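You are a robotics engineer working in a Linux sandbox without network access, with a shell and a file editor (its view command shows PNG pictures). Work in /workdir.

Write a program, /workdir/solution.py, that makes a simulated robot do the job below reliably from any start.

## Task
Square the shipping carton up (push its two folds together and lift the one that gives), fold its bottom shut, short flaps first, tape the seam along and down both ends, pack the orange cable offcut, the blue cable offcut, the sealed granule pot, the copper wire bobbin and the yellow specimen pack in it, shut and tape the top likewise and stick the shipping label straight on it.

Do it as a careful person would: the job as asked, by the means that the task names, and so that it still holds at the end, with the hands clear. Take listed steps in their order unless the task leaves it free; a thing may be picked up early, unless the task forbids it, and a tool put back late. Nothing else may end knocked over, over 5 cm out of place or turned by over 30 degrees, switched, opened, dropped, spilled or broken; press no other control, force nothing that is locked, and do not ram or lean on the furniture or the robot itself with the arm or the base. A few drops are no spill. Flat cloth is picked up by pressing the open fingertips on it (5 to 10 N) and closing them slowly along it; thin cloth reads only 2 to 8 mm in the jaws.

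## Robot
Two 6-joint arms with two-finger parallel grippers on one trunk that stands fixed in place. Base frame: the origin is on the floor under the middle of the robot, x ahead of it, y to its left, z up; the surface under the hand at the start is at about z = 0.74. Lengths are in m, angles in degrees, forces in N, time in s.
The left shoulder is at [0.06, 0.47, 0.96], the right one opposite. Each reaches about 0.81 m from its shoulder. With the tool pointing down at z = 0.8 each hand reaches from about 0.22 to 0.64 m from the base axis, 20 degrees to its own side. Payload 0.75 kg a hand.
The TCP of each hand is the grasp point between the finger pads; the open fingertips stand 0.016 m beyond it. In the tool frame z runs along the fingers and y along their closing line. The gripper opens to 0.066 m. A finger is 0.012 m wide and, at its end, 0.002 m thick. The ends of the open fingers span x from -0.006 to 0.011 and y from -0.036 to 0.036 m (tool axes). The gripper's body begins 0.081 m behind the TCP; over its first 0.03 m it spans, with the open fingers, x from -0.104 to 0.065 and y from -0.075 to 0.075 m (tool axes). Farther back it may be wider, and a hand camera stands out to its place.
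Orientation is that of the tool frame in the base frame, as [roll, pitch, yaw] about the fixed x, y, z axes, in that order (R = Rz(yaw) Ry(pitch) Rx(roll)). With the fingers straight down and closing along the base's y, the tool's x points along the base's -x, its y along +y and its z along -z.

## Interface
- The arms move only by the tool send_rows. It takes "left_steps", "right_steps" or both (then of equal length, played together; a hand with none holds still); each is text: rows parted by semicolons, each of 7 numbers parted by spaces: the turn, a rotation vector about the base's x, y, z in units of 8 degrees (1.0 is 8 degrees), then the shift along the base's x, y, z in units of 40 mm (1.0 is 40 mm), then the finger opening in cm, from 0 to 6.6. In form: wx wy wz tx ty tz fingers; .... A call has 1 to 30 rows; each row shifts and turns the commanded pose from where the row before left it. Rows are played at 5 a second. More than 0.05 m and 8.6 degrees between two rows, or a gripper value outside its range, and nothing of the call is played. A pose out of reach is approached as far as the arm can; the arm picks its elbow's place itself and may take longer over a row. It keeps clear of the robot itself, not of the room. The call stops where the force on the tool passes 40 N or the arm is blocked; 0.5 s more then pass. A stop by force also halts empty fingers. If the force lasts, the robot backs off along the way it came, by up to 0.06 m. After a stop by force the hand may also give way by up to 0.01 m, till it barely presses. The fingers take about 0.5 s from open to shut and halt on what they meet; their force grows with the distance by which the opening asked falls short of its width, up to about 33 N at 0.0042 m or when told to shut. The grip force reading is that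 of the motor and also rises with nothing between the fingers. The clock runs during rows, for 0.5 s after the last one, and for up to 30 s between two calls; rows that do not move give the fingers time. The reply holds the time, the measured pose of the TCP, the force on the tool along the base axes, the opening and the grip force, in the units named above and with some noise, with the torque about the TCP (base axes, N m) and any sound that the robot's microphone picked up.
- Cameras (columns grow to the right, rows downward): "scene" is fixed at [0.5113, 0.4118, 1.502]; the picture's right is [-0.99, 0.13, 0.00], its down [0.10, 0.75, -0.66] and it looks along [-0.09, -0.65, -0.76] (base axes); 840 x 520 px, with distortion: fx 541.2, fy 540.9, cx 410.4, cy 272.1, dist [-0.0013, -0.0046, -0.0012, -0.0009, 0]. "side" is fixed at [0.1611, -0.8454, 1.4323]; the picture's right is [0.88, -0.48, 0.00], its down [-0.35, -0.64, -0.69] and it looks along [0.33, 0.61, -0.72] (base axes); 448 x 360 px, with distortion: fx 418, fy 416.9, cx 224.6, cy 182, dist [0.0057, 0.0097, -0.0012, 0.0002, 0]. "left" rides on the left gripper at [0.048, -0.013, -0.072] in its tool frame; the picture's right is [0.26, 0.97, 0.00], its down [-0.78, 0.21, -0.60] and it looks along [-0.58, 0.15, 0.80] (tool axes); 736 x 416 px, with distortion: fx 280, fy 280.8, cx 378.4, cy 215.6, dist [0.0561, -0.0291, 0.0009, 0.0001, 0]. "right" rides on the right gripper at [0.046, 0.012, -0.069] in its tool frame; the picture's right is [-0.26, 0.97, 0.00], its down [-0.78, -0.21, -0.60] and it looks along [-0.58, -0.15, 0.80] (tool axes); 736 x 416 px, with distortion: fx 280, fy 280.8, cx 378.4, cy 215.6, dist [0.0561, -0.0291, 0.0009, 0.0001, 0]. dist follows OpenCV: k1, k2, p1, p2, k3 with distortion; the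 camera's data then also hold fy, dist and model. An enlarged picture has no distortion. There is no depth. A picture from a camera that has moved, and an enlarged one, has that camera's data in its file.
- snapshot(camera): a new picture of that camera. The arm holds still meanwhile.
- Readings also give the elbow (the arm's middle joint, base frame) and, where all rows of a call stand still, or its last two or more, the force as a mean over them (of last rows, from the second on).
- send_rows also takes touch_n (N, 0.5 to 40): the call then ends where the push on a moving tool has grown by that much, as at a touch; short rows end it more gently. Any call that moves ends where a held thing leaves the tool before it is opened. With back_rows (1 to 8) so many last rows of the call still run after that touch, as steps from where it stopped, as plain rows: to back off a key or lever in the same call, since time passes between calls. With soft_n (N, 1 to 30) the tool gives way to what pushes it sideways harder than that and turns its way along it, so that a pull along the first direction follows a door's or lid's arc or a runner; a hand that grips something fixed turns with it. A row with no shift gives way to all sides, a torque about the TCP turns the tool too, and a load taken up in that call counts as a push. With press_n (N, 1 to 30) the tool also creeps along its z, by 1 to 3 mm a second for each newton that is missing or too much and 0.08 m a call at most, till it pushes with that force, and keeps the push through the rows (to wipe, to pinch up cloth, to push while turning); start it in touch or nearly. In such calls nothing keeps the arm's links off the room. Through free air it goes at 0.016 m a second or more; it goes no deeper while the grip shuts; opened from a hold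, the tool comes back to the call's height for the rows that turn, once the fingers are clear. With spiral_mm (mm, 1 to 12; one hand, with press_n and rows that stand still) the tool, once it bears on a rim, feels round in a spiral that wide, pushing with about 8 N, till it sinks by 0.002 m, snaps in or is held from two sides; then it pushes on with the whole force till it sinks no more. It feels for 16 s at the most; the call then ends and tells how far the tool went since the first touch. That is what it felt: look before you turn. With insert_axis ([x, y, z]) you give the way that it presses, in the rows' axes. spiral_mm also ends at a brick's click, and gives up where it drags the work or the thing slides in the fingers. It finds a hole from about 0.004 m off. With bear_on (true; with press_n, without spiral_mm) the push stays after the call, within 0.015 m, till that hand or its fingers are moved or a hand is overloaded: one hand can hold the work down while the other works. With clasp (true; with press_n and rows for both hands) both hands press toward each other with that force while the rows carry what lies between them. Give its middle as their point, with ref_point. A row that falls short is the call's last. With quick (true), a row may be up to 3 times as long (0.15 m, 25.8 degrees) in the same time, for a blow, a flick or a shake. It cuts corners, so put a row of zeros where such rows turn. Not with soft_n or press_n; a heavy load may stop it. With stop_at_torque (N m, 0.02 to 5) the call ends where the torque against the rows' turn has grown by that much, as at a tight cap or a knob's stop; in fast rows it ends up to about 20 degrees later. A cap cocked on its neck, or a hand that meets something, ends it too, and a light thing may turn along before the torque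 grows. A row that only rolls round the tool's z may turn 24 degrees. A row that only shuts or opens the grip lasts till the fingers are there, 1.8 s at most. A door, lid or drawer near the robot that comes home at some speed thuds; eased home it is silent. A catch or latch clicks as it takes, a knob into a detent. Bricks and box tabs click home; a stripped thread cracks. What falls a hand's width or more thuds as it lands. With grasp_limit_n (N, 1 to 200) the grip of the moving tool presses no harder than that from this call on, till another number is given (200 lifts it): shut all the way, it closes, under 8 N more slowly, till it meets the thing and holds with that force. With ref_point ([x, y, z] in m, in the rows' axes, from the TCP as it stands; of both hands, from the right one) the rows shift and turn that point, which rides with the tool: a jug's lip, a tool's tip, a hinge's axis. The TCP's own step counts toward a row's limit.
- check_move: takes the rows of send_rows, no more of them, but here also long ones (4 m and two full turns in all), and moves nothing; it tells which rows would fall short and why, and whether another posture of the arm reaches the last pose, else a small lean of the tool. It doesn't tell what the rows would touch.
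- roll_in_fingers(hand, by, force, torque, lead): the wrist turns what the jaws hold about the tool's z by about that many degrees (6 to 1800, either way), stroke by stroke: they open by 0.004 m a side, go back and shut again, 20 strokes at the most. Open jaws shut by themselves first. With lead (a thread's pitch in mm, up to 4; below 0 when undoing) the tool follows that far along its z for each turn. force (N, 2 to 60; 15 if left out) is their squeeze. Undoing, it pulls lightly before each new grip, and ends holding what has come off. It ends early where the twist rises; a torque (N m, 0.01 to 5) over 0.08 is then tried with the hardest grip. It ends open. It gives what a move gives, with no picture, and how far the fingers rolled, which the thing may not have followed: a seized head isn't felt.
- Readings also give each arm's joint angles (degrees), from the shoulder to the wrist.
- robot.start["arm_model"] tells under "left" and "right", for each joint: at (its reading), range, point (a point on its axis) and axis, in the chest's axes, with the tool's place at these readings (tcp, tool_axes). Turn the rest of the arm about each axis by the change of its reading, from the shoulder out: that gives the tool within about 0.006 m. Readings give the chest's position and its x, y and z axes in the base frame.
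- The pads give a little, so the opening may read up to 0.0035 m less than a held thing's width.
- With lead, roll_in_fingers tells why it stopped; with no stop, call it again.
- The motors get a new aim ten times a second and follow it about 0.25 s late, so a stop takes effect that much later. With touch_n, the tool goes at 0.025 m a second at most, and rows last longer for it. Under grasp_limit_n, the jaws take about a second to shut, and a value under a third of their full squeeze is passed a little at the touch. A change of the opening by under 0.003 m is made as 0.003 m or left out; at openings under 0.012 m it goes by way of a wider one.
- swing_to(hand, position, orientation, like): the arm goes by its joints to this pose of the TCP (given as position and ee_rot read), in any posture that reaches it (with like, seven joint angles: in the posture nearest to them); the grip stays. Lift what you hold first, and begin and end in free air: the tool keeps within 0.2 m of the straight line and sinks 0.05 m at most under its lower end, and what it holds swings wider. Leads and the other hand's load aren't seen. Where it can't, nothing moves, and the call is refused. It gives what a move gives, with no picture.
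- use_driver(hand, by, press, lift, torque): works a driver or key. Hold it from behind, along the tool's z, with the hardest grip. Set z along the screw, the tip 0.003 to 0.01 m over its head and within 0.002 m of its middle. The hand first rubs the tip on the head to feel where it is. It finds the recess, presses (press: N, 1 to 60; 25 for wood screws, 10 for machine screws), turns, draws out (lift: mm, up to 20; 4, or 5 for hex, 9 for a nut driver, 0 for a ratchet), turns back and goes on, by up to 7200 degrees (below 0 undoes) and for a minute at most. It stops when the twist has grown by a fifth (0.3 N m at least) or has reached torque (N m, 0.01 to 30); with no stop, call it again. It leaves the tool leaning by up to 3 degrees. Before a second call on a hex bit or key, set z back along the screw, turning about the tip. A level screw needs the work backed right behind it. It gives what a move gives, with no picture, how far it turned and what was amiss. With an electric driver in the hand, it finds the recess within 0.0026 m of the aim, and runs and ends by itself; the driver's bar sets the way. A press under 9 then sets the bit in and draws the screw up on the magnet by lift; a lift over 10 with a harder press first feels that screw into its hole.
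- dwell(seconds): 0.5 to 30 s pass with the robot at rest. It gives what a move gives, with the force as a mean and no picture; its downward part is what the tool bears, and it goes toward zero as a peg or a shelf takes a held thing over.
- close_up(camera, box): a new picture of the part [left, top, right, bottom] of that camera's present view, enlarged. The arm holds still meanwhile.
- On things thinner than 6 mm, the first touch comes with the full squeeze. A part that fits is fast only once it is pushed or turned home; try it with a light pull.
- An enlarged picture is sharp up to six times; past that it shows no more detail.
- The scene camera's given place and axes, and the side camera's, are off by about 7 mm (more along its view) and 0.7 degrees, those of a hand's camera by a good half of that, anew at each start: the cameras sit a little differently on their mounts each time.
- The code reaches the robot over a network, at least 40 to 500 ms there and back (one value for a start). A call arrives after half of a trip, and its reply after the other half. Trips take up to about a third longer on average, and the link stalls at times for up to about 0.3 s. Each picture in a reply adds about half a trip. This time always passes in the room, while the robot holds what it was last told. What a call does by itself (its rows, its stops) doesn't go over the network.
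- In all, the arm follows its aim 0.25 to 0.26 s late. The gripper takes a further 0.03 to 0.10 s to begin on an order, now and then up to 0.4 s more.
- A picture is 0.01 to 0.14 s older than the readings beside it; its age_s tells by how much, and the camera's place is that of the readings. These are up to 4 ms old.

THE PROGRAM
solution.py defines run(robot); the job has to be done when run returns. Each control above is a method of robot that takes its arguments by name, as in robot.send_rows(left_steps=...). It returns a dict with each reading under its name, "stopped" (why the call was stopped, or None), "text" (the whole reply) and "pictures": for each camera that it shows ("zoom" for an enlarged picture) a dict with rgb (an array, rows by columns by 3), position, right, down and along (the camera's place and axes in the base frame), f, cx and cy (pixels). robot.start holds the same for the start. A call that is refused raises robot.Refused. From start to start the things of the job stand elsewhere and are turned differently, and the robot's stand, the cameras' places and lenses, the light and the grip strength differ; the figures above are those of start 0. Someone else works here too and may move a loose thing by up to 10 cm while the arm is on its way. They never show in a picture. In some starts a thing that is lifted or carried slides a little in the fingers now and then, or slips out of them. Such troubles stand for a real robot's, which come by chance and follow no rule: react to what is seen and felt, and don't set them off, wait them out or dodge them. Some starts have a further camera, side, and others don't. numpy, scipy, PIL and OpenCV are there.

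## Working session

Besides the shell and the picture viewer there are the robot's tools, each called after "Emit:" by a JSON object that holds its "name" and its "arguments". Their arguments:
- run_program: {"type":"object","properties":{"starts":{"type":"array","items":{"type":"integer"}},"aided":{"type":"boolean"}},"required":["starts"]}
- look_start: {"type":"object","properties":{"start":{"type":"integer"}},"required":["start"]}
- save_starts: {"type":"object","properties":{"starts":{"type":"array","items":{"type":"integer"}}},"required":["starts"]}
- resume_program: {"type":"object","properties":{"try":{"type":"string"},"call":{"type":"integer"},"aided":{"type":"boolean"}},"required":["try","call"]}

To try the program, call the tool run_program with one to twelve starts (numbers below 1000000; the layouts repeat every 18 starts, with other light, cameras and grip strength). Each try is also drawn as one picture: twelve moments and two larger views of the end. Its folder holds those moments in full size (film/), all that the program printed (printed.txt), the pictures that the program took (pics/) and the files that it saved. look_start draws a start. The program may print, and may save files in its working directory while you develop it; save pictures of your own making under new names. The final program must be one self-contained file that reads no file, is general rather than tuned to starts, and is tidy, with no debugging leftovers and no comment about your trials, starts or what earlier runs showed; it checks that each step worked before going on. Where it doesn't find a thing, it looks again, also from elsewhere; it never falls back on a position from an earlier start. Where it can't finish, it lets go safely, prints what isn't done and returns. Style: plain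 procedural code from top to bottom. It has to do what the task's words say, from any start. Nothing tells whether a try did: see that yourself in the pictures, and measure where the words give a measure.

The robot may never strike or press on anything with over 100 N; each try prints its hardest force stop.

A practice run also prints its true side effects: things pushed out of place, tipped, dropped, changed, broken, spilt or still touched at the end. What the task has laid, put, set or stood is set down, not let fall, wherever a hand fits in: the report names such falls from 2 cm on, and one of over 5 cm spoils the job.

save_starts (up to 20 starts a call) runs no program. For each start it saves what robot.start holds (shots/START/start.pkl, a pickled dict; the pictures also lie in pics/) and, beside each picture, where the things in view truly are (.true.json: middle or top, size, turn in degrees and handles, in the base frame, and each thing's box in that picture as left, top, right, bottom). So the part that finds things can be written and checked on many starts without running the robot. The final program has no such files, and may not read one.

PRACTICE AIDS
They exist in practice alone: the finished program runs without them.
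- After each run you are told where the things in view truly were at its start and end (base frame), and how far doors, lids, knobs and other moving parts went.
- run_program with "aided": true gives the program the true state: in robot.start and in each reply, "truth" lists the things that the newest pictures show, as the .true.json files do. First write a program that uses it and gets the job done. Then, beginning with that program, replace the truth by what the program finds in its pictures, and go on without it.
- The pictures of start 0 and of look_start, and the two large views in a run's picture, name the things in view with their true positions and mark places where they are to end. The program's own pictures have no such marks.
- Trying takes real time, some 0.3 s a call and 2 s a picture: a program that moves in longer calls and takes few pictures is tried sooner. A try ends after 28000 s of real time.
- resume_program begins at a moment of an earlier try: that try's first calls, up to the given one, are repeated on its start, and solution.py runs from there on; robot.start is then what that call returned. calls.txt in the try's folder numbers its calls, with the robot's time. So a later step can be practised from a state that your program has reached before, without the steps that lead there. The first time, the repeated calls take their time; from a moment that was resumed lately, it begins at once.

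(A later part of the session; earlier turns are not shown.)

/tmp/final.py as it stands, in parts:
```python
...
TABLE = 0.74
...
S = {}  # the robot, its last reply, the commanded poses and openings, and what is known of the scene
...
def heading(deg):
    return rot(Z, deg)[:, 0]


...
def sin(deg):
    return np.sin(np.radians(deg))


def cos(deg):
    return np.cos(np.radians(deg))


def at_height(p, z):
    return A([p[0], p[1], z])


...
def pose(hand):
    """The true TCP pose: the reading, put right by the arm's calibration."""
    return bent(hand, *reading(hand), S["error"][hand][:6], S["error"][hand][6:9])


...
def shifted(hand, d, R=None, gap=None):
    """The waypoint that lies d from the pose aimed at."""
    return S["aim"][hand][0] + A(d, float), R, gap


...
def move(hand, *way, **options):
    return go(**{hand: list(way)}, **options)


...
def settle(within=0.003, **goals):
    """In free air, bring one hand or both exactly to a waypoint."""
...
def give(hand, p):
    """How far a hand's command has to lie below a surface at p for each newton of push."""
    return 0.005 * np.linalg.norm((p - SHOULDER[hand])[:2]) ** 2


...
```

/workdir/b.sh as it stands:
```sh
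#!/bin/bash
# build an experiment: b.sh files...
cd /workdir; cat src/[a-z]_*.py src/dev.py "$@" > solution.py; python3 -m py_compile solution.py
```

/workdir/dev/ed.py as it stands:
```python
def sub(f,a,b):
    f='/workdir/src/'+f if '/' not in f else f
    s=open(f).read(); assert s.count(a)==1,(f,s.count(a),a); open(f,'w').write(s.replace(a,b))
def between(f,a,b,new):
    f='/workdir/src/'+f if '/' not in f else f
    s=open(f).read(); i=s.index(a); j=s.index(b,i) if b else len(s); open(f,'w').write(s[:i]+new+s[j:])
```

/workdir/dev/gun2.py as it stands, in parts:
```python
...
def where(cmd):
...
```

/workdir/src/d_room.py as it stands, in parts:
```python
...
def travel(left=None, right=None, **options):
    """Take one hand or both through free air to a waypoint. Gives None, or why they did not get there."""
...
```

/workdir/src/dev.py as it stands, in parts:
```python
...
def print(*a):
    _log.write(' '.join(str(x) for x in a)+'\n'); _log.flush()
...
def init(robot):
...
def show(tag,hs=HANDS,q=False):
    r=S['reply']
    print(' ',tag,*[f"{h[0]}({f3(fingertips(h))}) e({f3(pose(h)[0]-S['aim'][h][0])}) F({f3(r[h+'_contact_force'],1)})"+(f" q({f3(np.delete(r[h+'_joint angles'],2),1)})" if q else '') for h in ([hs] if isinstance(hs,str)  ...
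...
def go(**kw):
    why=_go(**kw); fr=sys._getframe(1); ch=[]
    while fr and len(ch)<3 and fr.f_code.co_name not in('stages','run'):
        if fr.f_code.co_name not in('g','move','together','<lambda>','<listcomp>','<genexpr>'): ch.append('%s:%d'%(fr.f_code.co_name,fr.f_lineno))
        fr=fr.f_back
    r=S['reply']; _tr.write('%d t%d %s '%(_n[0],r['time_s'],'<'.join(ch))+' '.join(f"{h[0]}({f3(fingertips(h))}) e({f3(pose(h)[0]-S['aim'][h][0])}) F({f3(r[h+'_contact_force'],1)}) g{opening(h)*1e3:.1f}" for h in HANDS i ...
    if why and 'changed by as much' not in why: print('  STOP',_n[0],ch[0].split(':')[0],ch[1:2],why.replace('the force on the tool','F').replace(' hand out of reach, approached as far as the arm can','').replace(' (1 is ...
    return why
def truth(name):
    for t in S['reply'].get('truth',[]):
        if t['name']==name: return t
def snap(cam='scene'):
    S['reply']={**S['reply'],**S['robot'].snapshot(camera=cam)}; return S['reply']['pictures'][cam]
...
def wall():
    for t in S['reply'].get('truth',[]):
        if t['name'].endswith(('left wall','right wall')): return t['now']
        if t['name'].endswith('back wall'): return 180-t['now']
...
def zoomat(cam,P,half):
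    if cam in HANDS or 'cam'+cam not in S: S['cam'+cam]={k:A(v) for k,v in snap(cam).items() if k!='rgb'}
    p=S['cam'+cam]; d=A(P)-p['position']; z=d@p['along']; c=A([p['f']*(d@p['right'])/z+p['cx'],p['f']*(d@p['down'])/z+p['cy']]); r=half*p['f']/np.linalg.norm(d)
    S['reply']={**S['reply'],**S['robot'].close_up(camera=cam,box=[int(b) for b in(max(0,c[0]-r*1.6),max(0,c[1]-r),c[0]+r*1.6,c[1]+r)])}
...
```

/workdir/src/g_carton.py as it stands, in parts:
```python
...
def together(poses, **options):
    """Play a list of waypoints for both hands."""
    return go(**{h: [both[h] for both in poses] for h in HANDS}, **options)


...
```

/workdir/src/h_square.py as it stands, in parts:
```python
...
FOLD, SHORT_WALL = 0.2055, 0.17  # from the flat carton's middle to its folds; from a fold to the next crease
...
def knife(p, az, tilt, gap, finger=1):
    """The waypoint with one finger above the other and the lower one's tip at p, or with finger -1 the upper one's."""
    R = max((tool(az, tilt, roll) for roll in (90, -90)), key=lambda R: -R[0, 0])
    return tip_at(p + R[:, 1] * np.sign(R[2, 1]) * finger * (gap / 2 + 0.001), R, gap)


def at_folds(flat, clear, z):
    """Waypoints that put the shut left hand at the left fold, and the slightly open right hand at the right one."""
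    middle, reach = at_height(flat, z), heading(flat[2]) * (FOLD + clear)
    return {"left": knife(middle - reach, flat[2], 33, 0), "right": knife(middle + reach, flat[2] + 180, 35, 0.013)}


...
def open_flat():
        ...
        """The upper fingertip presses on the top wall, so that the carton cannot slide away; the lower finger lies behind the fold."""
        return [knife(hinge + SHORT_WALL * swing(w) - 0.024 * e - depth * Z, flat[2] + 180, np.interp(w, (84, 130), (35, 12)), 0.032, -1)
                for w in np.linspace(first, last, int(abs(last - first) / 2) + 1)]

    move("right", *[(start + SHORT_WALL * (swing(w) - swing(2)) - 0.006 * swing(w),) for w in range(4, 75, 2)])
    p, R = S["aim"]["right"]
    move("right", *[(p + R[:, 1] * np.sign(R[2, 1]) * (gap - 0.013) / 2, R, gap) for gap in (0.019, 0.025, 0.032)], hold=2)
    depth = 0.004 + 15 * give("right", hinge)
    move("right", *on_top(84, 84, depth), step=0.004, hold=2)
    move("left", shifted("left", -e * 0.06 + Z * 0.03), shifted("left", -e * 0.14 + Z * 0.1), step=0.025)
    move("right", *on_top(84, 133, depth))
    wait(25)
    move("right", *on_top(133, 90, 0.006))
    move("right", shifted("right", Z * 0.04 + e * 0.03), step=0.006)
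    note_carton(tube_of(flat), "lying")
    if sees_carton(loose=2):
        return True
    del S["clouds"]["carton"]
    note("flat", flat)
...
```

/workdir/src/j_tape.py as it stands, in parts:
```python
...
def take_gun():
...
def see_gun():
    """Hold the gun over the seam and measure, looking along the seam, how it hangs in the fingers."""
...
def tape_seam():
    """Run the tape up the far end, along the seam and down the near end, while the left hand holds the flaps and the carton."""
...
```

```bash
cd /workdir; for s in 57 58 69 54 64 60 63 71; do echo == $s; grep "open_flat" runs/093_start$s/trace.txt | grep -v "sees_carton\|travel" | sed 's/<square_up:[0-9]*//; s/stopped in//' | cut -c1-140 | head -$([ $s = 64 ] && echo 22 || echo 9); done; grep "goal\|FLAT" runs/093_start64/log.txt
```

```text
== 57
62 t138 settle:257<open_flat:1259 l(338 -60 764) e(0 -1 -1) F(-6 8 3) g0.0 r(364 -492 769) e(1 0 0) F(-4 1 2) g12.6
63 t140 open_flat:1260 l(339 -60 741) e(1 -1 3) F(-5 6 4) g0.0 r(364 -491 746) e(1 1 4) F(-11 2 16) g11.5
64 t142 open_flat:1261 l(341 -72 740) e(2 4 4) F(-10 28 14) g0.0 r(365 -485 746) e(3 -12 4) F(3 -19 6) g10.9
66 t151 open_flat:1272 r(362 -362 905) e(4 -2 7) F(5 -7 10) g13.2
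67 t153 open_flat:1274 r(358 -353 904) e(1 0 1) F(-2 -3 -4) g31.4
68 t155 open_flat:1276 r(364 -348 905) e(0 0 0) F(-1 0 1) g31.8 STOP  row 8 (right hand): the force on the tool passed its limit 
69 t157 open_flat:1277 l(338 63 850) e(7 -1 13) F(5 -7 -5) g0.0
70 t163 open_flat:1278 r(343 -189 852) e(-2 -2 -3) F(-6 -6 2) g31.6
72 t194 open_flat:1280 r(348 -301 898) e(-3 -1 -4) F(7 2 -3) g31.6
== 58
77 t156 settle:257<open_flat:1259 l(320 17 765) e(2 1 -1) F(-6 6 3) g0.0 r(340 -417 768) e(0 0 -1) F(-6 2 4) g13.3
78 t158 open_flat:1260 l(318 14 741) e(-1 -2 2) F(-3 6 6) g0.0 r(341 -418 746) e(0 -1 4) F(-11 -5 25) g12.1
79 t160 open_flat:1261 l(323 3 741) e(4 5 4) F(-9 29 20) g0.0 r(344 -410 746) e(4 -11 4) F(0 -20 12) g11.2
81 t168 open_flat:1272 r(342 -287 903) e(4 -2 6) F(-2 -6 8) g13.6
82 t170 open_flat:1274 r(337 -280 903) e(0 -2 0) F(0 -3 -1) g32.1
83 t172 open_flat:1276 r(342 -274 903) e(0 0 0) F(0 -1 -1) g32.1 STOP  row 7 (right hand): the force on the tool passed its limit 
84 t175 open_flat:1277 l(322 139 849) e(10 0 12) F(5 -6 -4) g0.0
85 t180 open_flat:1278 r(324 -115 848) e(-1 -2 -6) F(-4 -6 1) g32.1
87 t211 open_flat:1280 r(329 -227 898) e(-1 -1 -4) F(6 5 -2) g32.1
== 69
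111 t201 settle:257<open_flat:1259 l(344 -76 764) e(2 1 -2) F(-7 11 3) g0.0 r(347 -512 768) e(1 -1 -1) F(-6 2 3) g13.1
112 t203 open_flat:1260 l(341 -79 741) e(-1 -3 2) F(-5 8 4) g0.0 r(346 -512 744) e(0 -1 2) F(-7 3 9) g12.5
113 t205 open_flat:1261 l(346 -90 741) e(3 3 4) F(-11 26 13) g0.0 r(347 -502 744) e(1 -11 2) F(4 -18 0) g11.1
115 t213 open_flat:1272 r(349 -380 902) e(4 -3 6) F(3 -7 12) g13.8
116 t215 open_flat:1274 r(348 -372 904) e(3 -2 3) F(-2 -3 -4) g32.0
117 t217 open_flat:1276 r(352 -360 903) e(0 0 0) F(-2 0 2) g32.8 STOP  row 8 (right hand): the force on the tool passed its limit 
118 t220 open_flat:1277 l(353 44 854) e(11 -2 18) F(5 -8 -4) g0.0
119 t225 open_flat:1278 r(346 -208 861) e(3 -4 4) F(-7 -11 14) g31.5
121 t256 open_flat:1280 r(344 -318 903) e(0 0 1) F(4 3 6) g33.1
== 54
103 t190 settle:257<open_flat:1259 l(343 -81 763) e(3 1 -3) F(-7 10 3) g0.0 r(339 -514 770) e(-1 2 0) F(-5 2 2) g12.8
104 t191 settle:257<open_flat:1259 l(340 -84 766) e(0 -2 0) F(-1 2 -5) g0.0
105 t193 open_flat:1260 l(340 -81 740) e(0 1 2) F(0 0 4) g0.0 r(340 -516 745) e(0 0 3) F(-8 1 15) g11.9
106 t195 open_flat:1261 l(344 -95 740) e(4 4 4) F(-10 26 13) g0.0 r(341 -507 745) e(1 -10 2) F(2 -18 3) g11.2
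108 t203 open_flat:1272 r(344 -385 902) e(3 -2 6) F(6 -7 12) g13.1
109 t205 open_flat:1274 r(343 -376 902) e(1 -1 0) F(0 -2 -4) g31.9
110 t207 open_flat:1276 r(346 -367 903) e(0 0 0) F(-2 0 1) g32.2 STOP  row 8 (right hand): the force on the tool passed its limit 
111 t209 open_flat:1277 l(353 41 852) e(12 0 15) F(6 -7 -4) g0.0
112 t215 open_flat:1278 r(342 -212 860) e(2 -2 3) F(-7 -9 13) g31.7
== 64
63 t125 settle:257<open_flat:1259 l(349 -10 765) e(1 2 -1) F(-7 7 3) g0.0 r(368 -446 769) e(-1 0 -1) F(-6 1 3) g13.0
64 t126 open_flat:1260 l(347 -15 741) e(0 -2 2) F(-7 10 8) g0.0 r(370 -444 746) e(0 2 4) F(-7 4 12) g12.5
65 t128 open_flat:1261 l(351 -26 744) e(0 0 0) F(2 -2 0) g0.0 r(372 -438 746) e(0 0 0) F(-2 2 0) g13.0 STOP  row 5 (left hand): the force on
66 t135 open_flat:1272 r(383 -402 879) e(0 0 0) F(3 0 3) g16.5 STOP  row 30 (right hand): the force on the tool passed its limit
67 t136 open_flat:1274 r(381 -396 880) e(-2 -2 -4) F(0 0 -6) g32.0
69 t144 open_flat:1276 r(359 -272 889) e(-1 -1 -4) F(-6 -2 1) g32.0
70 t147 open_flat:1277 l(348 116 843) e(4 2 -1) F(6 -5 -5) g0.0
71 t152 open_flat:1278 r(352 -145 847) e(-2 -4 -7) F(-6 -6 1) g32.0
73 t183 open_flat:1280 r(358 -255 896) e(-1 -1 -6) F(9 4 -2) g32.0
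74 t186 open_flat:1281 r(360 -286 935) e(-1 -2 -7) F(1 0 -6) g32.0
99 t227 settle:257<open_flat:1259 l(345 -10 762) e(2 2 -4) F(-6 6 4) g0.0 r(372 -445 768) e(0 0 -1) F(-8 2 3) g12.7
100 t228 settle:257<open_flat:1259 l(339 -12 761) e(-3 0 -4) F(6 -7 -5) g0.0
101 t229 settle:257<open_flat:1259 l(346 -10 765) e(3 2 0) F(6 -5 -6) g0.0
102 t231 open_flat:1260 l(347 -10 743) e(5 2 5) F(-4 5 5) g0.0 r(375 -444 745) e(3 0 3) F(-9 2 14) g12.0
103 t232 open_flat:1261 l(348 -22 741) e(4 6 4) F(-10 22 13) g0.0 r(376 -439 745) e(5 -13 3) F(4 -18 7) g11.5
105 t241 open_flat:1272 r(375 -316 904) e(7 -2 7) F(-2 -6 9) g13.0
106 t243 open_flat:1274 r(371 -310 903) e(4 -3 1) F(0 -2 -3) g32.0
107 t245 open_flat:1276 r(375 -303 905) e(0 0 0) F(1 -1 1) g32.0 STOP  row 8 (right hand): the force on the tool passed its limit 
108 t247 open_flat:1277 l(345 114 850) e(10 3 14) F(7 -6 -4) g0.0
109 t253 open_flat:1278 r(350 -140 849) e(-1 -1 -5) F(-6 -7 1) g32.3
111 t283 open_flat:1280 r(357 -252 898) e(-2 1 -3) F(8 4 -3) g32.3
112 t286 open_flat:1281 r(360 -283 937) e(-1 0 -5) F(0 1 -6) g32.3
== 60
103 t193 settle:257<open_flat:1259 l(337 20 763) e(-1 -1 -2) F(-6 6 3) g0.0
104 t195 open_flat:1260 l(340 21 740) e(3 0 2) F(-3 4 4) g0.0 r(364 -412 746) e(-2 0 3) F(-9 -3 16) g12.7
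105 t196 open_flat:1261 l(345 12 740) e(6 8 3) F(-11 27 19) g0.0 r(365 -404 745) e(1 -11 3) F(0 -20 9) g11.3
107 t205 open_flat:1272 r(360 -280 904) e(3 0 7) F(-3 -6 8) g13.8
108 t207 open_flat:1274 r(357 -274 904) e(0 -2 1) F(-2 -2 -2) g32.1
109 t210 open_flat:1276 r(355 -239 891) e(1 -2 0) F(-6 -7 3) g32.1
110 t213 open_flat:1277 l(333 142 839) e(3 -2 3) F(5 -5 -4) g0.0
111 t218 open_flat:1278 r(351 -111 862) e(5 -4 9) F(-10 -20 17) g31.1
113 t249 open_flat:1280 r(353 -219 905) e(0 1 3) F(6 5 3) g32.7
== 63
77 t160 settle:257<open_flat:1259 l(329 -155 763) e(1 -1 -2) F(-8 14 3) g0.0 r(347 -582 767) e(-2 5 -2) F(6 -4 -5) g12.6
78 t161 settle:257<open_flat:1259 r(349 -589 771) e(0 -2 2) F(-2 1 -4) g12.6
79 t162 open_flat:1260 l(327 -154 740) e(-2 0 2) F(1 0 7) g0.0 r(351 -587 747) e(3 0 5) F(-7 2 14) g11.6
80 t164 open_flat:1261 l(333 -168 740) e(4 3 4) F(-12 31 12) g0.0 r(351 -580 747) e(3 -12 5) F(5 -18 2) g11.2
82 t173 open_flat:1272 r(348 -459 904) e(3 -4 5) F(6 -7 9) g12.8
83 t175 open_flat:1274 r(345 -449 904) e(1 -2 0) F(7 -4 -4) g31.6
84 t178 open_flat:1276 r(343 -417 899) e(3 -5 3) F(4 -6 0) g31.2
85 t181 open_flat:1277 l(322 -36 840) e(0 -5 4) F(5 -8 -4) g0.0
86 t186 open_flat:1278 r(339 -286 863) e(5 -5 5) F(-7 -10 13) g30.8
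== 71
62 t132 settle:257<open_flat:1259 l(352 -71 764) e(-1 0 -1) F(-8 10 2) g0.0 r(348 -507 768) e(0 -3 -2) F(-1 2 -6) g13.0
63 t133 settle:257<open_flat:1259 r(346 -502 770) e(-1 2 0) F(4 -3 -6) g13.0
64 t135 open_flat:1260 l(354 -71 742) e(1 -1 3) F(-7 9 6) g0.0 r(350 -506 746) e(2 -2 3) F(-5 1 6) g12.7
65 t137 open_flat:1261 l(358 -82 742) e(5 5 5) F(-9 24 13) g0.0 r(351 -496 746) e(2 -11 4) F(5 -14 -4) g11.4
67 t145 open_flat:1272 r(356 -378 903) e(4 -6 5) F(-2 -5 3) g13.1
68 t147 open_flat:1274 r(356 -369 905) e(4 -5 2) F(1 -2 -5) g32.2
69 t150 open_flat:1276 r(353 -337 898) e(3 -7 4) F(2 -5 6) g32.0
70 t152 open_flat:1277 l(357 51 843) e(2 -2 6) F(7 -8 -4) g0.0
71 t158 open_flat:1278 r(356 -205 862) e(4 -7 6) F(-6 -8 10) g32.0
goal [  0.36  -0.23 -87.  ]
  FLAT 307 -188 -70.5 true 308 -190 -70.0
  FLAT 358 -232 -87.1 true 362 -234 -87.0
goal [  0.36  -0.23 -87.  ]
  FLAT 369 -225 -86.2 true 373 -227 -86.0
  FLAT 358 -231 -86.1 true 361 -232 -86.0
goal [  0.36  -0.23 -87.  ]
  FLAT 354 -168 -88.8 true 355 -170 -90.0
  FLAT 368 -213 -84.9 true 371 -215 -85.0
  FLAT 359 -232 -87.2 true 362 -234 -87.0
```

```bash
cd /workdir; grep MARK runs/093_start57/log.txt | head -4; grep -n "^6[5-9]\|^70" runs/093_start57/calls.txt | cut -c1-150; cat > dev/e47.py <<'E'
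def run(robot):
    init(robot)
    flat = S["at"]["flat"]
    e = heading(flat[2])
    travel(**at_folds(flat, 0.015, TABLE + 0.025))
    settle(**at_folds(flat, 0.015, TABLE + 0.025))
    together([at_folds(flat, 0.015, TABLE - 0.002)], step=0.006)
    go(left=[shifted("left", e * 0.017 - Z * 0.002)], right=[shifted("right", -e * 0.019)], step=0.004)
    start, hinge = pose("right")[0], at_height(flat, TABLE + 0.007) + e * (FOLD - SHORT_WALL - 0.004)
    def swing(w):
        return e * cos(w) + Z * sin(w)
    def on_top(first, last, depth):
        return [knife(hinge + SHORT_WALL * swing(w) - 0.024 * e - depth * Z, flat[2] + 180, np.interp(w, (84, 130), (35, 12)), 0.032, -1)
                for w in np.linspace(first, last, int(abs(last - first) / 2) + 1)]
    def z(tag): zoomat('side',hinge+Z*0.17+e*0.03,0.07); show(tag); print('   wall',wall())
    move("right", *[(start + SHORT_WALL * (swing(w) - swing(2)) - 0.006 * swing(w),) for w in range(4, 75, 2)])
    z('lifted')
    p, R = S["aim"]["right"]
    move("right", *[(p + R[:, 1] * np.sign(R[2, 1]) * (gap - 0.013) / 2, R, gap) for gap in (0.019, 0.025, 0.032)], hold=2)
    z('opened')
    depth = 0.004 + 15 * give("right", hinge); print('depth',depth,'hinge',hinge)
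    a=S['aim']['right'][0]; b=on_top(84,84,depth)[0][0]
    for k in (0.3,0.55,0.75,0.9,1):
        move('right',(a+(b-a)*k,),step=0.004); z('k%.2f'%k)
E
./b.sh dev/e47.py
```

```text
MARK survey call 29 t= 74.2
MARK cleared call 51 t= 115.9
MARK dragged call 60 t= 133.6
MARK cleared call 87 t= 225.7
65:65 149.0 s send_rows
66:66 151.1 s send_rows
67:67 153.0 s send_rows
68:68 155.3 s send_rows
69:69 157.8 s send_rows
70:70 163.7 s send_rows
```

Emit:
{"name": "resume_program", "arguments": {"try": "093_start57", "call": 60, "aided": true}}

```text
start 57: the program ran to its end; ended at 165 s after 20 calls; force stops 0; side effects: ship carton right is still touched; ship carton back is still touched; ship carton left is still touched; picture: runs/097_start57/film.png
truly, at the start (base frame, m): shipping carton middle [0.362, -0.08, 0.742], turned -89.0 degrees; orange cable offcut middle [0.452, 0.087, 0.754], turned 176.0 degrees; shipping carton inside top [0.317, -0.08, 0.828], turned -89.0 degrees; blue cable offcut middle [0.359, 0.176, 0.752], turned 23.0 degrees; sealed granule pot middle [0.311, 0.283, 0.76], turned 16.0 degrees; copper wire bobbin middle [0.636, 0.252, 0.758], turned 179.0 degrees; yellow specimen pack middle [0.434, 0.341, 0.754], turned 131.0 degrees; shipping label middle [0.594, 0.145, 0.815], turned -104.0 degrees; shipping carton left wall middle [0.362, -0.045, 0.749], turned to 2.0 degrees (shut 90.0, open 0.0); shipping carton left bottom flap middle [0.272, -0.046, 0.749], turned to 0.0 degrees (shut 90.0, open 0.0); shipping carton front bottom flap middle [0.268, -0.081, 0.742], turned to 0.0 degrees (shut 90.0, open 0.0); shipping carton left top flap middle [0.452, -0.044, 0.749], turned to 0.0 degrees (shut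 90.0, open 0.0); shipping carton front top flap middle [0.456, -0.079, 0.742], turned to 0.0 degrees (shut 90.0, open 0.0); shipping carton back wall middle [0.364, -0.25, 0.752], turned to 178.0 degrees (shut 90.0, open 0.0); shipping carton back bottom flap middle [0.27, -0.251, 0.752], turned to 0.0 degrees (shut 90.0, open 0.0); shipping carton back top flap middle [0.457, -0.249, 0.752], turned to 0.0 degrees (shut 90.0, open 0.0)
truly, at the end (base frame, m): shipping carton middle [0.351, -0.253, 0.747], turned -88.0 degrees; orange cable offcut middle [0.381, 0.406, 0.754], turned -154.0 degrees; blue cable offcut middle [0.359, 0.176, 0.752], turned 23.0 degrees; sealed granule pot middle [0.311, 0.283, 0.76], turned 16.0 degrees; copper wire bobbin middle [0.636, 0.252, 0.758], turned 179.0 degrees; yellow specimen pack middle [0.434, 0.341, 0.754], turned 131.0 degrees; shipping label middle [0.594, 0.145, 0.815], turned -104.0 degrees; shipping carton right wall middle [0.354, -0.342, 0.823], turned to 114.9 degrees (shut 90.0, open 0.0); shipping carton left wall middle [0.345, -0.099, 0.833], turned to 114.9 degrees (shut 90.0, open 0.0); shipping carton right top flap middle [0.444, -0.339, 0.823], turned to -0.0 degrees (shut 90.0, open 0.0); shipping carton left bottom flap middle [0.255, -0.102, 0.833], turned to 0.0 degrees (shut 90.0, open 0.0); shipping carton right bottom flap middle [0.264, -0.345, 0.823], turned to -0.0 degrees (shut 90.0, open 0.0); shipping carton left top flap middle [0.435, -0.096, 0.833], turned to 0.0 degrees (shut 90.0, open 0.0); shipping carton back wall middle [0.349, -0.188, 0.908], turned to 65.1 degrees (shut 90.0, open 0.0); shipping carton back top flap middle [0.442, -0.185, 0.908], turned to 0.0 degrees (shut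 90.0, open 0.0); shipping carton back bottom flap middle [0.255, -0.192, 0.908], turned to 0.0 degrees (shut 90.0, open 0.0)
truly, parts that move: shipping carton left wall turns from 90 (shut) to 0 (open) degrees: 2 at the start, 2 to 114.9 on the way, 114.9 at the end; shipping carton left bottom flap turns from 90 (shut) to 0 (open) degrees: 0 at the start, 0 to 0 on the way, 0 at the end; shipping carton front bottom flap turns from 90 (shut) to 0 (open) degrees: 0 at the start, 0 to 0.1 on the way, 0.1 at the end; shipping carton left top flap turns from 90 (shut) to 0 (open) degrees: 0 at the start, 0 to 0 on the way, 0 at the end; shipping carton front top flap turns from 90 (shut) to 0 (open) degrees: 0 at the start, 0 to 0 on the way, 0 at the end; shipping carton back wall turns from 90 (shut) to 0 (open) degrees: 178 at the start, 65.1 to 178 on the way, 65.1 at the end; shipping carton back bottom flap turns from 90 (shut) to 0 (open) degrees: 0 at the start, 0 to 0 on the way, 0 at the end; shipping carton back top flap turns from 90 (shut) to 0 (open) degrees: 0 at the start, 0 to 0 on the way, 0 at the end
```

```bash
cd /workdir; cat runs/097*/log.txt | cut -c1-170; python3 - <<'E'
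import cv2,glob,numpy as np
fs=sorted(glob.glob('runs/097*/pics/*zoom*.png')); ims=[cv2.resize(cv2.imread(f),(400,250),interpolation=cv2.INTER_AREA) for f in fs]; ims+= [ims[0]*0]*(8-len(ims))
cv2.imwrite('/tmp/a.png',np.vstack([np.hstack(ims[:4]),np.hstack(ims[4:8])]))
E
```

```text
resumed 093_start57 0.0004 dragged
  lifted l(342 -74 740) e(3 2 4) F(-7 22 15) r(364 -363 905) e(5 -2 7) F(4 -5 9)
   wall 76.5
  opened l(343 -74 741) e(4 2 4) F(-5 13 10) r(361 -354 905) e(3 -1 2) F(-1 -1 -3)
   wall 81.9
depth 0.012329296045066596 hinge [ 0.3522 -0.3097  0.747 ]
  k0.30 l(343 -75 741) e(4 1 4) F(-6 19 10) r(361 -352 904) e(4 -9 4) F(6 -14 8)
   wall 83.4
  k0.55 l(343 -75 740) e(4 1 4) F(-7 23 10) r(364 -349 905) e(9 -15 7) F(1 -23 22)
   wall 85.5
  k0.75 l(343 -75 740) e(4 1 4) F(-7 19 14) r(359 -329 899) e(5 -3 3) F(3 -4 9)
   wall 107.0
  k0.90 l(343 -75 741) e(4 1 4) F(-5 18 12) r(357 -325 896) e(3 -4 1) F(2 -5 6)
   wall 111.5
  k1.00 l(343 -75 741) e(4 1 4) F(-4 16 13) r(356 -323 894) e(3 -5 0) F(2 -5 4)
   wall 114.8
```

View /tmp/a.png

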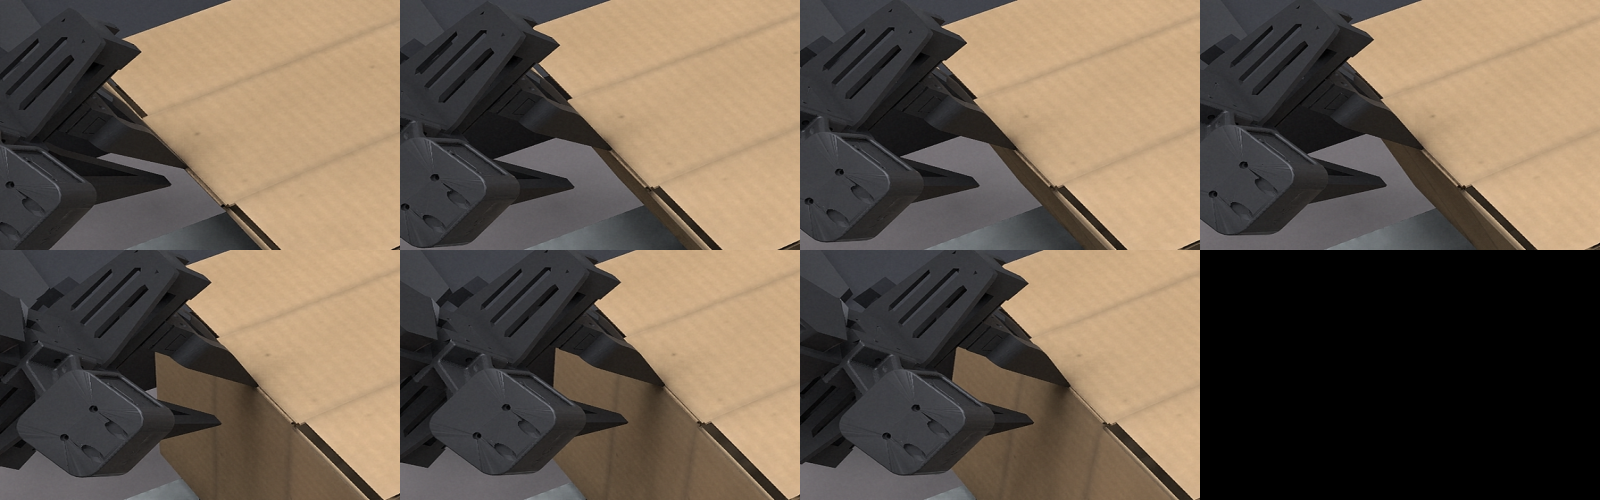

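```bash
cd /workdir; python3 - <<'E'
exec(open('dev/ed.py').read())
sub('h_square.py','shifted("left", e * 0.017 - Z * 0.002)','shifted("left", e * 0.014 - Z * 0.001)')
sub('h_square.py','for w in range(4, 75, 2)','for w in range(4, 67, 2)')
sub('h_square.py','*on_top(84, 84, depth)','*on_top(74, 74, depth)')
sub('h_square.py','*on_top(84, 133, depth)','*on_top(74, 133, depth)')
E
awk '$1>=180 && $1<=210 || /rip/' runs/093_start70/trace.txt | sed 's/<tape_up:[0-9]*//' | cut -c1-130 | head -45; sed -n '/MARK longs/,$p' runs/093_start70/log.txt | cut -c1-130 | head -12; grep -B3 "MARK longs" runs/093_start70/log.txt; ls runs/093_start70/pics | grep png | sed -n '45,62p' | tr '\n' ' '
```

```text
40 t82 grip:237<take:931<move_item:967 l(408 26 742) e(-2 1 0) F(5 -4 8) g24.8
46 t94 grip:237<let_go:912<set_down:955 l(381 306 739) e(-2 1 0) F(1 0 10) g39.7
54 t105 grip:237<take:931<move_item:967 l(418 -47 744) e(3 1 -1) F(-2 2 3) g0.0
55 t106 grip:237<let_go:912<take:937 l(418 -48 744) e(3 0 -1) F(4 -5 2) g43.5
65 t118 grip:237<take:931<move_item:967 l(409 44 747) e(-1 3 0) F(0 -2 7) g28.6
71 t128 grip:237<let_go:912<set_down:955 l(365 228 745) e(1 0 -2) F(-3 3 4) g43.7
173 t382 grip:237<take_gun:1495 r(533 -679 748) e(4 -1 4) F(-4 1 6) g22.1
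176 t390 grip:237<take_gun:1498 r(532 -681 917) e(1 -2 -8) F(4 -3 -7) g21.9
181 t407 travel:747<tape_seam:1564 r(595 -388 938) e(-6 -2 -5) F(12 -4 -6) g21.9
182 t408 settle:257<tape_seam:1565 r(600 -386 940) e(-1 -1 -3) F(-12 3 -3) g21.9
183 t410 travel:747<hold_down:1552<tape_seam:1566 l(368 -155 996) e(0 7 -8) F(-6 16 -3) g65.9
184 t414 hold_down:1553<tape_seam:1566 l(369 -170 936) e(0 -7 44) F(1 -6 21) g65.9
   rip x1
185 t417 roll:1546<stick_to_wall:1559<tape_seam:1567 r(587 -374 944) e(5 -10 2) F(18 -8 -6) g21.9
   rip x2
186 t423 roll:1546<tape_seam:1568 r(581 -362 1002) e(2 -1 -1) F(0 0 -10) g21.9
187 t425 tape_seam:1569 l(321 -115 936) e(-1 -4 30) F(3 -10 8) g65.9
189 t433 roll:1546<tape_seam:1570 r(483 -248 1137) e(7 2 2) F(9 3 0) g21.9
190 t434 settle:257<tape_seam:1571 r(477 -249 1136) e(0 0 1) F(9 3 1) g21.9
   rip x1
191 t437 roll:1546<tape_seam:1572 r(471 -256 1121) e(-4 -4 26) F(6 2 13) g21.9
   rip x3
192 t441 roll:1546<tape_seam:1573 r(428 -207 1119) e(-4 -3 23) F(4 0 11) g21.9
193 t443 tape_seam:1574 l(440 -3 1011) e(0 0 6) F(7 -10 1) g65.9
   rip x6
   rip x1
195 t453 roll:1546<tape_seam:1575 r(311 -78 1119) e(-4 -1 23) F(-1 -7 6) g21.9
   rip x1
197 t461 roll:1546<tape_seam:1576 r(180 70 1037) e(-7 0 -5) F(3 -15 -5) g21.9
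198 t464 travel:747<hold_down:1552<tape_seam:1577 l(367 -163 1003) e(-2 -1 -2) F(-11 17 -5) g0.0
199 t469 hold_down:1553<tape_seam:1577 l(371 -168 935) e(2 -5 43) F(8 -12 21) g0.0
200 t471 roll:1546<tape_seam:1578 r(180 69 1004) e(-7 -1 -5) F(-1 2 0) g21.9
201 t474 roll:1546<stick_to_wall:1559<tape_seam:1579 r(187 57 1006) e(-15 3 -3) F(-8 19 -4) g22.4
202 t475 roll:1546<stick_to_wall:1559<tape_seam:1579 r(190 54 1006) e(-14 3 -3) F(-8 19 -5) g23.0
203 t476 roll:1546<stick_to_wall:1559<tape_seam:1579 r(195 51 1007) e(-13 3 -3) F(-7 18 -5) g23.8
204 t477 roll:1546<stick_to_wall:1559<tape_seam:1579 r(196 49 1007) e(-14 3 -2) F(-8 19 -6) g24.0
205 t478 roll:1546<stick_to_wall:1559<tape_seam:1579 r(199 46 1007) e(-14 4 -2) F(-7 19 -5) g24.6
206 t482 roll:1546<tape_seam:1580 r(202 39 971) e(-14 0 -2) F(-5 6 0) g25.1
207 t488 roll:1546<tape_seam:1581 r(234 18 1176) e(-5 5 -2) F(1 1 -10) g21.9
208 t490 tape_seam:1582 l(490 -54 993) e(3 1 3) F(-15 14 -4) g0.0
210 t501 travel:747<put_gun_back:1510 r(521 -674 847) e(-9 3 0) F(2 0 -1) g21.9
212 t507 grip:237<let_go:912<put_gun_back:1512 r(532 -679 755) e(1 -2 6) F(-4 3 3) g44.8
227 t541 grip:237<take_gun:1495 r(542 -680 748) e(4 1 4) F(-8 4 4) g22.1
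230 t549 grip:237<take_gun:1498 r(541 -682 916) e(1 -2 -10) F(1 -1 -9) g21.9
   rip x1
MARK longs call 165 t= 363.0
  GUN 180 47 0 -2 0 -3 32/64 grip 32.8
    ~ 206 snap
  BOX 217 bottom up 368 -161 -48 1 88 90 91 93 271/317
   T  C(302 -222 876) yaw-48 W=90 bb=90 fb=90 lb=93 rb=94
  NO TAPE 219 left
  GUN 234 46 0 2 0 -3 29/61 grip 32.8
    ~ 262 snap
  BOX 272 bottom up 375 -171 -48 0 88 90 92 85 270/302
   T  C(310 -232 876) yaw-48 W=90 bb=90 fb=90 lb=94 rb=94
  NO TAPE 274 left
  GUN 289 48 0 2 0 -5 29/62 grip 32.9
   T  C(304 -227 876) yaw-47 W=90 lb=88 rb=91
  BOX 164 bottom up 368 -162 -48 1 88 91 53 52 321/357
   T  C(304 -224 876) yaw-48 W=90 bb=52 fb=52 lb=88 rb=91
MARK longs call 165 t= 363.0
316_right.png 318_left.png 321_right.png 335_left.png 373_left.png 374_right.png 376_left.png 377_scene.png 
```

```bash
cd /workdir; ls runs/093_start70/pics | grep png | tr '\n' ' '; for s in 57 67; do echo == $s; awk '/tape_seam/{p=1} p&&/put_gun_back/{exit} p' runs/093_start$s/trace.txt | sed 's/<tape_up:[0-9]*//' | cut -c1-130 | tail -17; done; python3 - <<'E'
import cv2,glob,numpy as np
fs=sorted(glob.glob('runs/093_start70/pics/*left.png'))
fs=[f for f in fs if 235<int(f.split('/')[-1][:3])<380]
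print(fs)
ims=[cv2.imread(f) for f in fs[:6]]
cv2.imwrite('/tmp/a.png',np.vstack([np.hstack(ims[:2]),np.hstack(ims[3:5])]))
E
```

```text
000_left.png 000_right.png 000_scene.png 000_side.png 003_right.png 006_right.png 009_right.png 012_right.png 014_right.png 017_right.png 020_left.png 022_left.png 025_left.png 028_left.png 030_left.png 034_left.png 040_left.png 042_left.png 044_left.png 062_left.png 073_left.png 075_left.png 093_left.png 095_left.png 098_right.png 106_right.png 127_left.png 128_right.png 148_left.png 150_right.png 160_left.png 161_right.png 179_left.png 180_right.png 196_left.png 197_right.png 201_right.png 215_left.png 256_left.png 257_right.png 259_left.png 261_right.png 275_left.png 315_left.png 316_right.png 318_left.png 321_right.png 335_left.png 373_left.png 374_right.png 376_left.png 377_scene.png == 57
   rip x3
210 t583 roll:1546<tape_seam:1573 r(431 -208 1118) e(-4 -2 22) F(8 2 11) g21.8
211 t585 tape_seam:1574 l(440 -5 1008) e(-2 -3 3) F(7 -9 -1) g65.7
   rip x5
   rip x1
213 t596 roll:1546<tape_seam:1575 r(311 -79 1118) e(-5 0 21) F(-3 -7 3) g21.8
   rip x1
215 t605 roll:1546<tape_seam:1576 r(178 66 1041) e(-7 0 -2) F(4 -15 -5) g21.8
216 t608 travel:747<hold_down:1552<tape_seam:1577 l(372 -163 1004) e(0 -1 0) F(-10 14 -3) g0.0
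217 t613 hold_down:1553<tape_seam:1577 l(374 -167 935) e(1 -4 44) F(8 -10 24) g0.0
218 t616 roll:1546<tape_seam:1578 r(177 67 1007) e(-7 1 -3) F(-1 3 -1) g21.8
   rip x1
219 t619 roll:1546<stick_to_wall:1559<tape_seam:1579 r(189 53 1007) e(-10 3 -3) F(-7 19 -6) g21.8
   rip x1
220 t623 roll:1546<tape_seam:1580 r(190 48 972) e(-13 1 -1) F(-5 4 -2) g22.3
221 t629 roll:1546<tape_seam:1581 r(232 16 1177) e(-5 7 -3) F(0 0 -9) g22.3
222 t632 tape_seam:1582 l(492 -52 989) e(2 1 -2) F(-13 10 -2) g0.0
== 67
185 t430 roll:1546<tape_seam:1573 r(422 -204 1115) e(-3 -4 21) F(7 2 10) g21.8
186 t432 tape_seam:1574 l(432 -4 1012) e(0 -5 6) F(6 -9 1) g65.5
   rip x4
   rip x2
188 t442 roll:1546<tape_seam:1575 r(306 -76 1118) e(-2 -3 24) F(-1 -7 5) g21.8
190 t450 roll:1546<tape_seam:1576 r(173 71 1037) e(-7 -1 -4) F(4 -17 -5) g21.8
191 t453 travel:747<hold_down:1552<tape_seam:1577 l(361 -164 1008) e(0 -5 4) F(-10 14 -4) g0.0
192 t458 hold_down:1553<tape_seam:1577 l(361 -163 937) e(0 -4 45) F(7 -11 22) g0.0
193 t460 roll:1546<tape_seam:1578 r(172 71 1003) e(-8 -2 -5) F(0 3 -2) g21.8
194 t463 roll:1546<stick_to_wall:1559<tape_seam:1579 r(188 56 1003) e(-8 0 -5) F(-4 19 -7) g21.8
195 t464 roll:1546<stick_to_wall:1559<tape_seam:1579 r(187 54 1002) e(-11 0 -6) F(-5 18 -6) g22.1
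196 t465 roll:1546<stick_to_wall:1559<tape_seam:1579 r(188 51 1004) e(-12 1 -4) F(-6 19 -6) g22.1
197 t466 roll:1546<stick_to_wall:1559<tape_seam:1579 r(189 49 1005) e(-14 1 -3) F(-8 19 -5) g22.4
198 t468 roll:1546<stick_to_wall:1559<tape_seam:1579 r(191 47 1006) e(-15 2 -3) F(-7 20 -6) g22.7
199 t471 roll:1546<tape_seam:1580 r(194 41 970) e(-15 0 -1) F(-6 7 0) g23.5
200 t478 roll:1546<tape_seam:1581 r(225 22 1172) e(-7 6 -5) F(-1 0 -9) g22.4
201 t480 tape_seam:1582 l(480 -48 990) e(2 3 -1) F(-12 9 -2) g0.0
['runs/093_start70/pics/256_left.png', 'runs/093_start70/pics/259_left.png', 'runs/093_start70/pics/275_left.png', 'runs/093_start70/pics/315_left.png', 'runs/093_start70/pics/318_left.png', 'runs/093_start70/pics/335_left.png', 'runs/093_start70/pics/373_left.png', 'runs/093_start70/pics/376_left.png']
```

View /tmp/a.png

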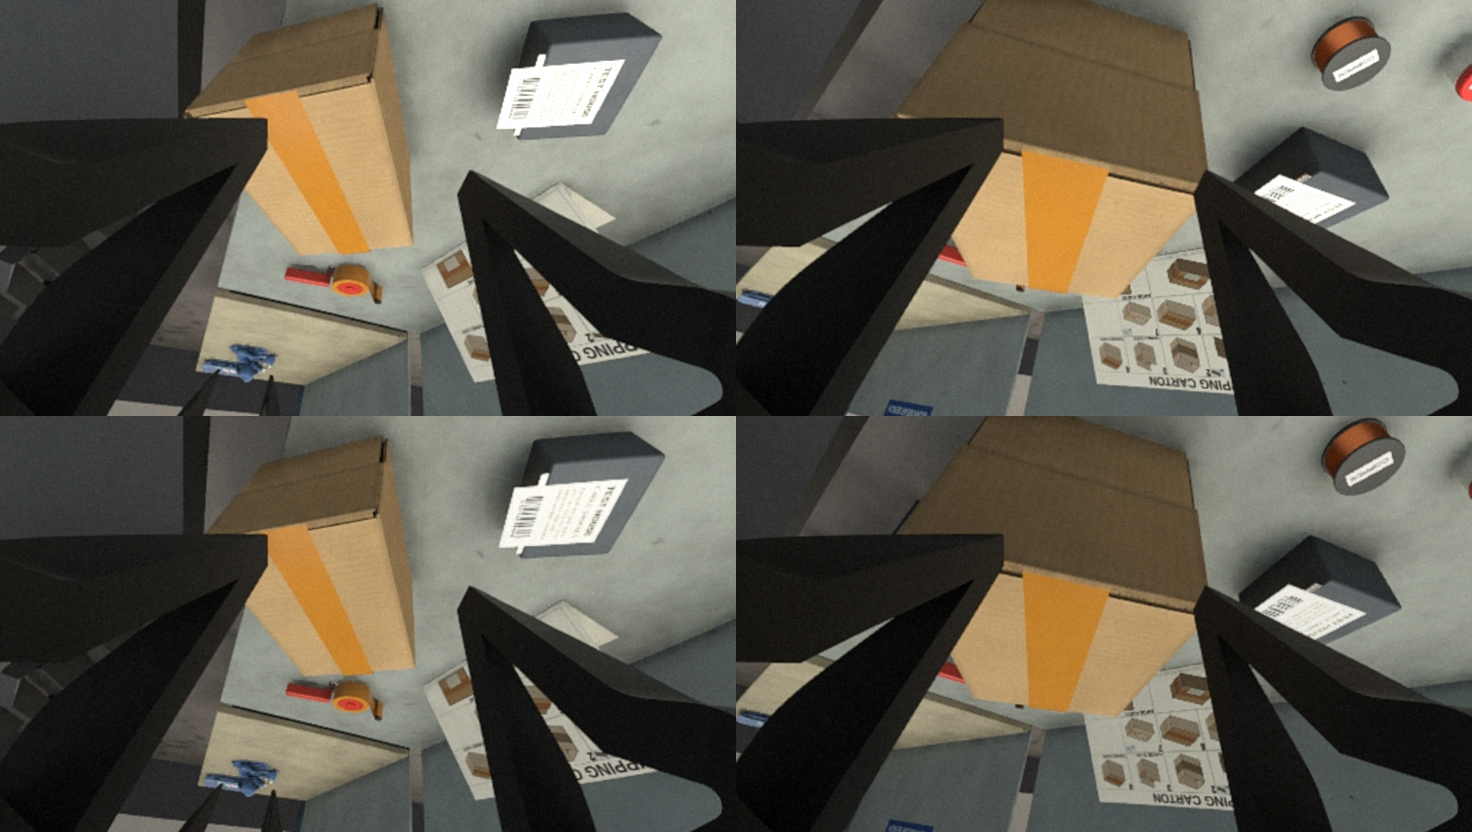

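```bash
cd /workdir; cat > dev/e48.py <<'E'
def true_roller():
    for cam in('scene','side','left'):
        if truth('red tape gun') is None: snap(cam)
    t=truth('red tape gun'); print('   gun',{k:v for k,v in t.items() if k not in('box','name')}) if not S.get('shown') else 0; S['shown']=1
_move=move
def move(hand,*way,**k):
    r=_move(hand,*way,**k); f=sys._getframe(1)
    if f.f_code.co_name=='roll':
        c=f.f_locals['points'][-1]
        if c[0]<-0.1 or c[0]>0.11: where(c); true_roller()
    return r
def run(robot):
    init(robot); take_gun(); see_gun(); tape_seam()
E
./b.sh dev/gun2.py dev/e48.py
```

```text
(no output)
```

Emit:
{"name": "resume_program", "arguments": {"try": "093_start70", "call": 165, "aided": true}}

```text
start 70: the program ran to its end; ended at 487 s after 39 calls; force stops 0; side effects: ship gun is still touched; picture: runs/098_start70/film.png
truly, at the start (base frame, m): shipping carton middle [0.44, -0.218, 0.742], turned -87.0 degrees; orange cable offcut middle [0.407, -0.047, 0.754], turned -12.0 degrees; shipping carton inside top [0.395, -0.22, 0.828], turned -87.0 degrees; blue cable offcut middle [0.409, 0.024, 0.752], turned 2.0 degrees; sealed granule pot middle [0.503, 0.194, 0.76], turned 69.0 degrees; copper wire bobbin middle [0.434, 0.096, 0.758], turned -79.0 degrees; yellow specimen pack middle [0.318, 0.114, 0.754], turned -62.0 degrees; shipping label middle [0.571, 0.021, 0.815], turned -56.0 degrees; shipping carton left bottom flap middle [0.348, -0.187, 0.749], turned to 0.0 degrees (shut 90.0, open 0.0); shipping carton front bottom flap middle [0.346, -0.223, 0.742], turned to 0.0 degrees (shut 90.0, open 0.0); shipping carton left wall middle [0.438, -0.183, 0.749], turned to 2.0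 degrees (shut 90.0, open 0.0); label feeder middle [0.592, 0.035, 0.777], turned -56.0 degrees; shipping carton back bottom flap middle [0.353, -0.392, 0.752], turned to 0.0 degrees (shut 90.0, open 0.0); shipping carton left top flap middle [0.528, -0.179, 0.749], turned to 0.0 degrees (shut 90.0, open 0.0); shipping carton back wall middle [0.447, -0.388, 0.752], turned to 178.0 degrees (shut 90.0, open 0.0); shipping carton front top flap middle [0.533, -0.214, 0.742], turned to 0.0 degrees (shut 90.0, open 0.0)
truly, at the end (base frame, m): shipping carton middle [0.31, -0.231, 0.876], turned -48.0 degrees; orange cable offcut middle [0.362, 0.226, 0.754], turned -7.0 degrees; shipping carton inside top [0.374, -0.173, 0.921], turned -48.0 degrees; blue cable offcut middle [0.385, 0.304, 0.752], turned 1.0 degrees; sealed granule pot middle [0.503, 0.194, 0.76], turned 69.0 degrees; copper wire bobbin middle [0.434, 0.096, 0.758], turned -79.0 degrees; yellow specimen pack middle [0.318, 0.114, 0.754], turned -62.0 degrees; shipping label middle [0.571, 0.021, 0.815], turned -56.0 degrees; red tape gun middle [0.243, -0.028, 1.153], turned -45.0 degrees; shipping carton back bottom flap middle [0.407, -0.144, 0.927], turned to 90.4 degrees (shut 90.0, open 0.0); shipping carton back wall middle [0.439, -0.115, 0.876], turned to 90.3 degrees (shut 90.0, open 0.0); shipping carton left bottom flap middle [0.322, -0.114, 0.921], turned to 92.6 degrees (shut 90.0, open 0.0); shipping carton right bottom flap middle [0.428, -0.231, 0.921], turned to 92.9 degrees (shut 90.0, open 0.0); shipping carton front bottom flap middle [0.342, -0.202, 0.927], turned to 90.2 degrees (shut 90.0, open 0.0); shipping carton left wall middle [0.293, -0.082, 0.876], turned to 89.7 degrees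 (shut 90.0, open 0.0); shipping carton back top flap middle [0.439, -0.115, 0.783], turned to 0.4 degrees (shut 90.0, open 0.0)
truly, parts that move: shipping carton left bottom flap turns from 90 (shut) to 0 (open) degrees: 0 at the start, -28.2 to 144.6 on the way, 92.6 at the end; shipping carton front bottom flap turns from 90 (shut) to 0 (open) degrees: 0 at the start, 0 to 90.3 on the way, 90.2 at the end; shipping carton left wall turns from 90 (shut) to 0 (open) degrees: 2 at the start, 2 to 135 on the way, 89.7 at the end; shipping carton back bottom flap turns from 90 (shut) to 0 (open) degrees: 0 at the start, 0 to 90.5 on the way, 90.4 at the end; shipping carton left top flap turns from 90 (shut) to 0 (open) degrees: 0 at the start, 0 to 0 on the way, -0 at the end; shipping carton back wall turns from 90 (shut) to 0 (open) degrees: 178 at the start, 45 to 178 on the way, 90.3 at the end; shipping carton front top flap turns from 90 (shut) to 0 (open) degrees: 0 at the start, 0 to 1.9 on the way, 1.2 at the end; shipping carton right bottom flap turns from 90 (shut) to 0 (open) degrees: -0 at the start, -33.5 to 148.8 on the way, 92.9 at the end
```

```bash
cd /workdir; cat runs/098*/log.txt | cut -c1-250; grep -A1 -B1 stick_to runs/098*/trace.txt | cut -c1-140
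```

```text
resumed 093_start70 0.0006 longs
  STOP 8 grip ['take_gun:1495'] stopped in row 2 (right hand): the held thing left the tool; the commanded pose is now the
  GUN 15 47 0 0 0 -3 33/62 grip 33.1
  cmd 127 -40 61 | est 138 2 -43 F 18 6 -6 | true 136 4 -46 phi 59 a 48 tw 0 box 368 -166 -48
   gun {'centre': [0.555, -0.378, 0.91], 'size': [0.307, 0.125, 0.058], 'yaw': 129.0, 'tilt': 92, 'foot_top_z': [0.778, 1.041], 'handles': [[0.6, -0.435, 0.972]]}
  cmd 122 20 61 | est 125 1 19 F 1 1 -10 | true 127 0 11 phi 59 a 47 tw 1 box 365 -164 -48
  cmd -118 12 -5 | est -120 2 15 F 4 -5 4 | true -100 -7 11 phi -3 a 43 tw -1 box 353 -154 -48
  cmd -149 15 -67 | est -150 1 14 F 13 -8 -5 | true -152 -15 11 phi -66 a 42 tw -1 box 374 -173 -48
  cmd -149 -18 -67 | est -150 2 -20 F -2 1 -1 | true -151 -12 -21 phi -67 a 42 tw -1 box 374 -173 -48
  cmd -127 -18 -67 | est -133 2 -20 F -16 7 -6 | true -138 -13 -25 phi -65 a 42 tw -2 box 374 -173 -48
  cmd -122 -55 -67 | est -130 0 -57 F -7 -1 0 | true -137 -12 -65 phi -63 a 43 tw -3 box 374 -173 -48
    ~ 38 snap
  cmd -175 80 -25 | est -177 3 81 F 1 -1 -10 | true -182 1 74 phi -24 a 47 tw -1 box 374 -173 -48
   rip x1
20 t418 roll:1546<stick_to_wall:1559<tape_seam:1567 r(586 -372 943) e(4 -9 1) F(17 -9 -6) g21.9
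   rip x2
--
   rip x1
36 t474 roll:1546<stick_to_wall:1559<tape_seam:1579 r(194 53 1005) e(-9 1 -3) F(-6 17 -6) g21.9
   rip x1
```

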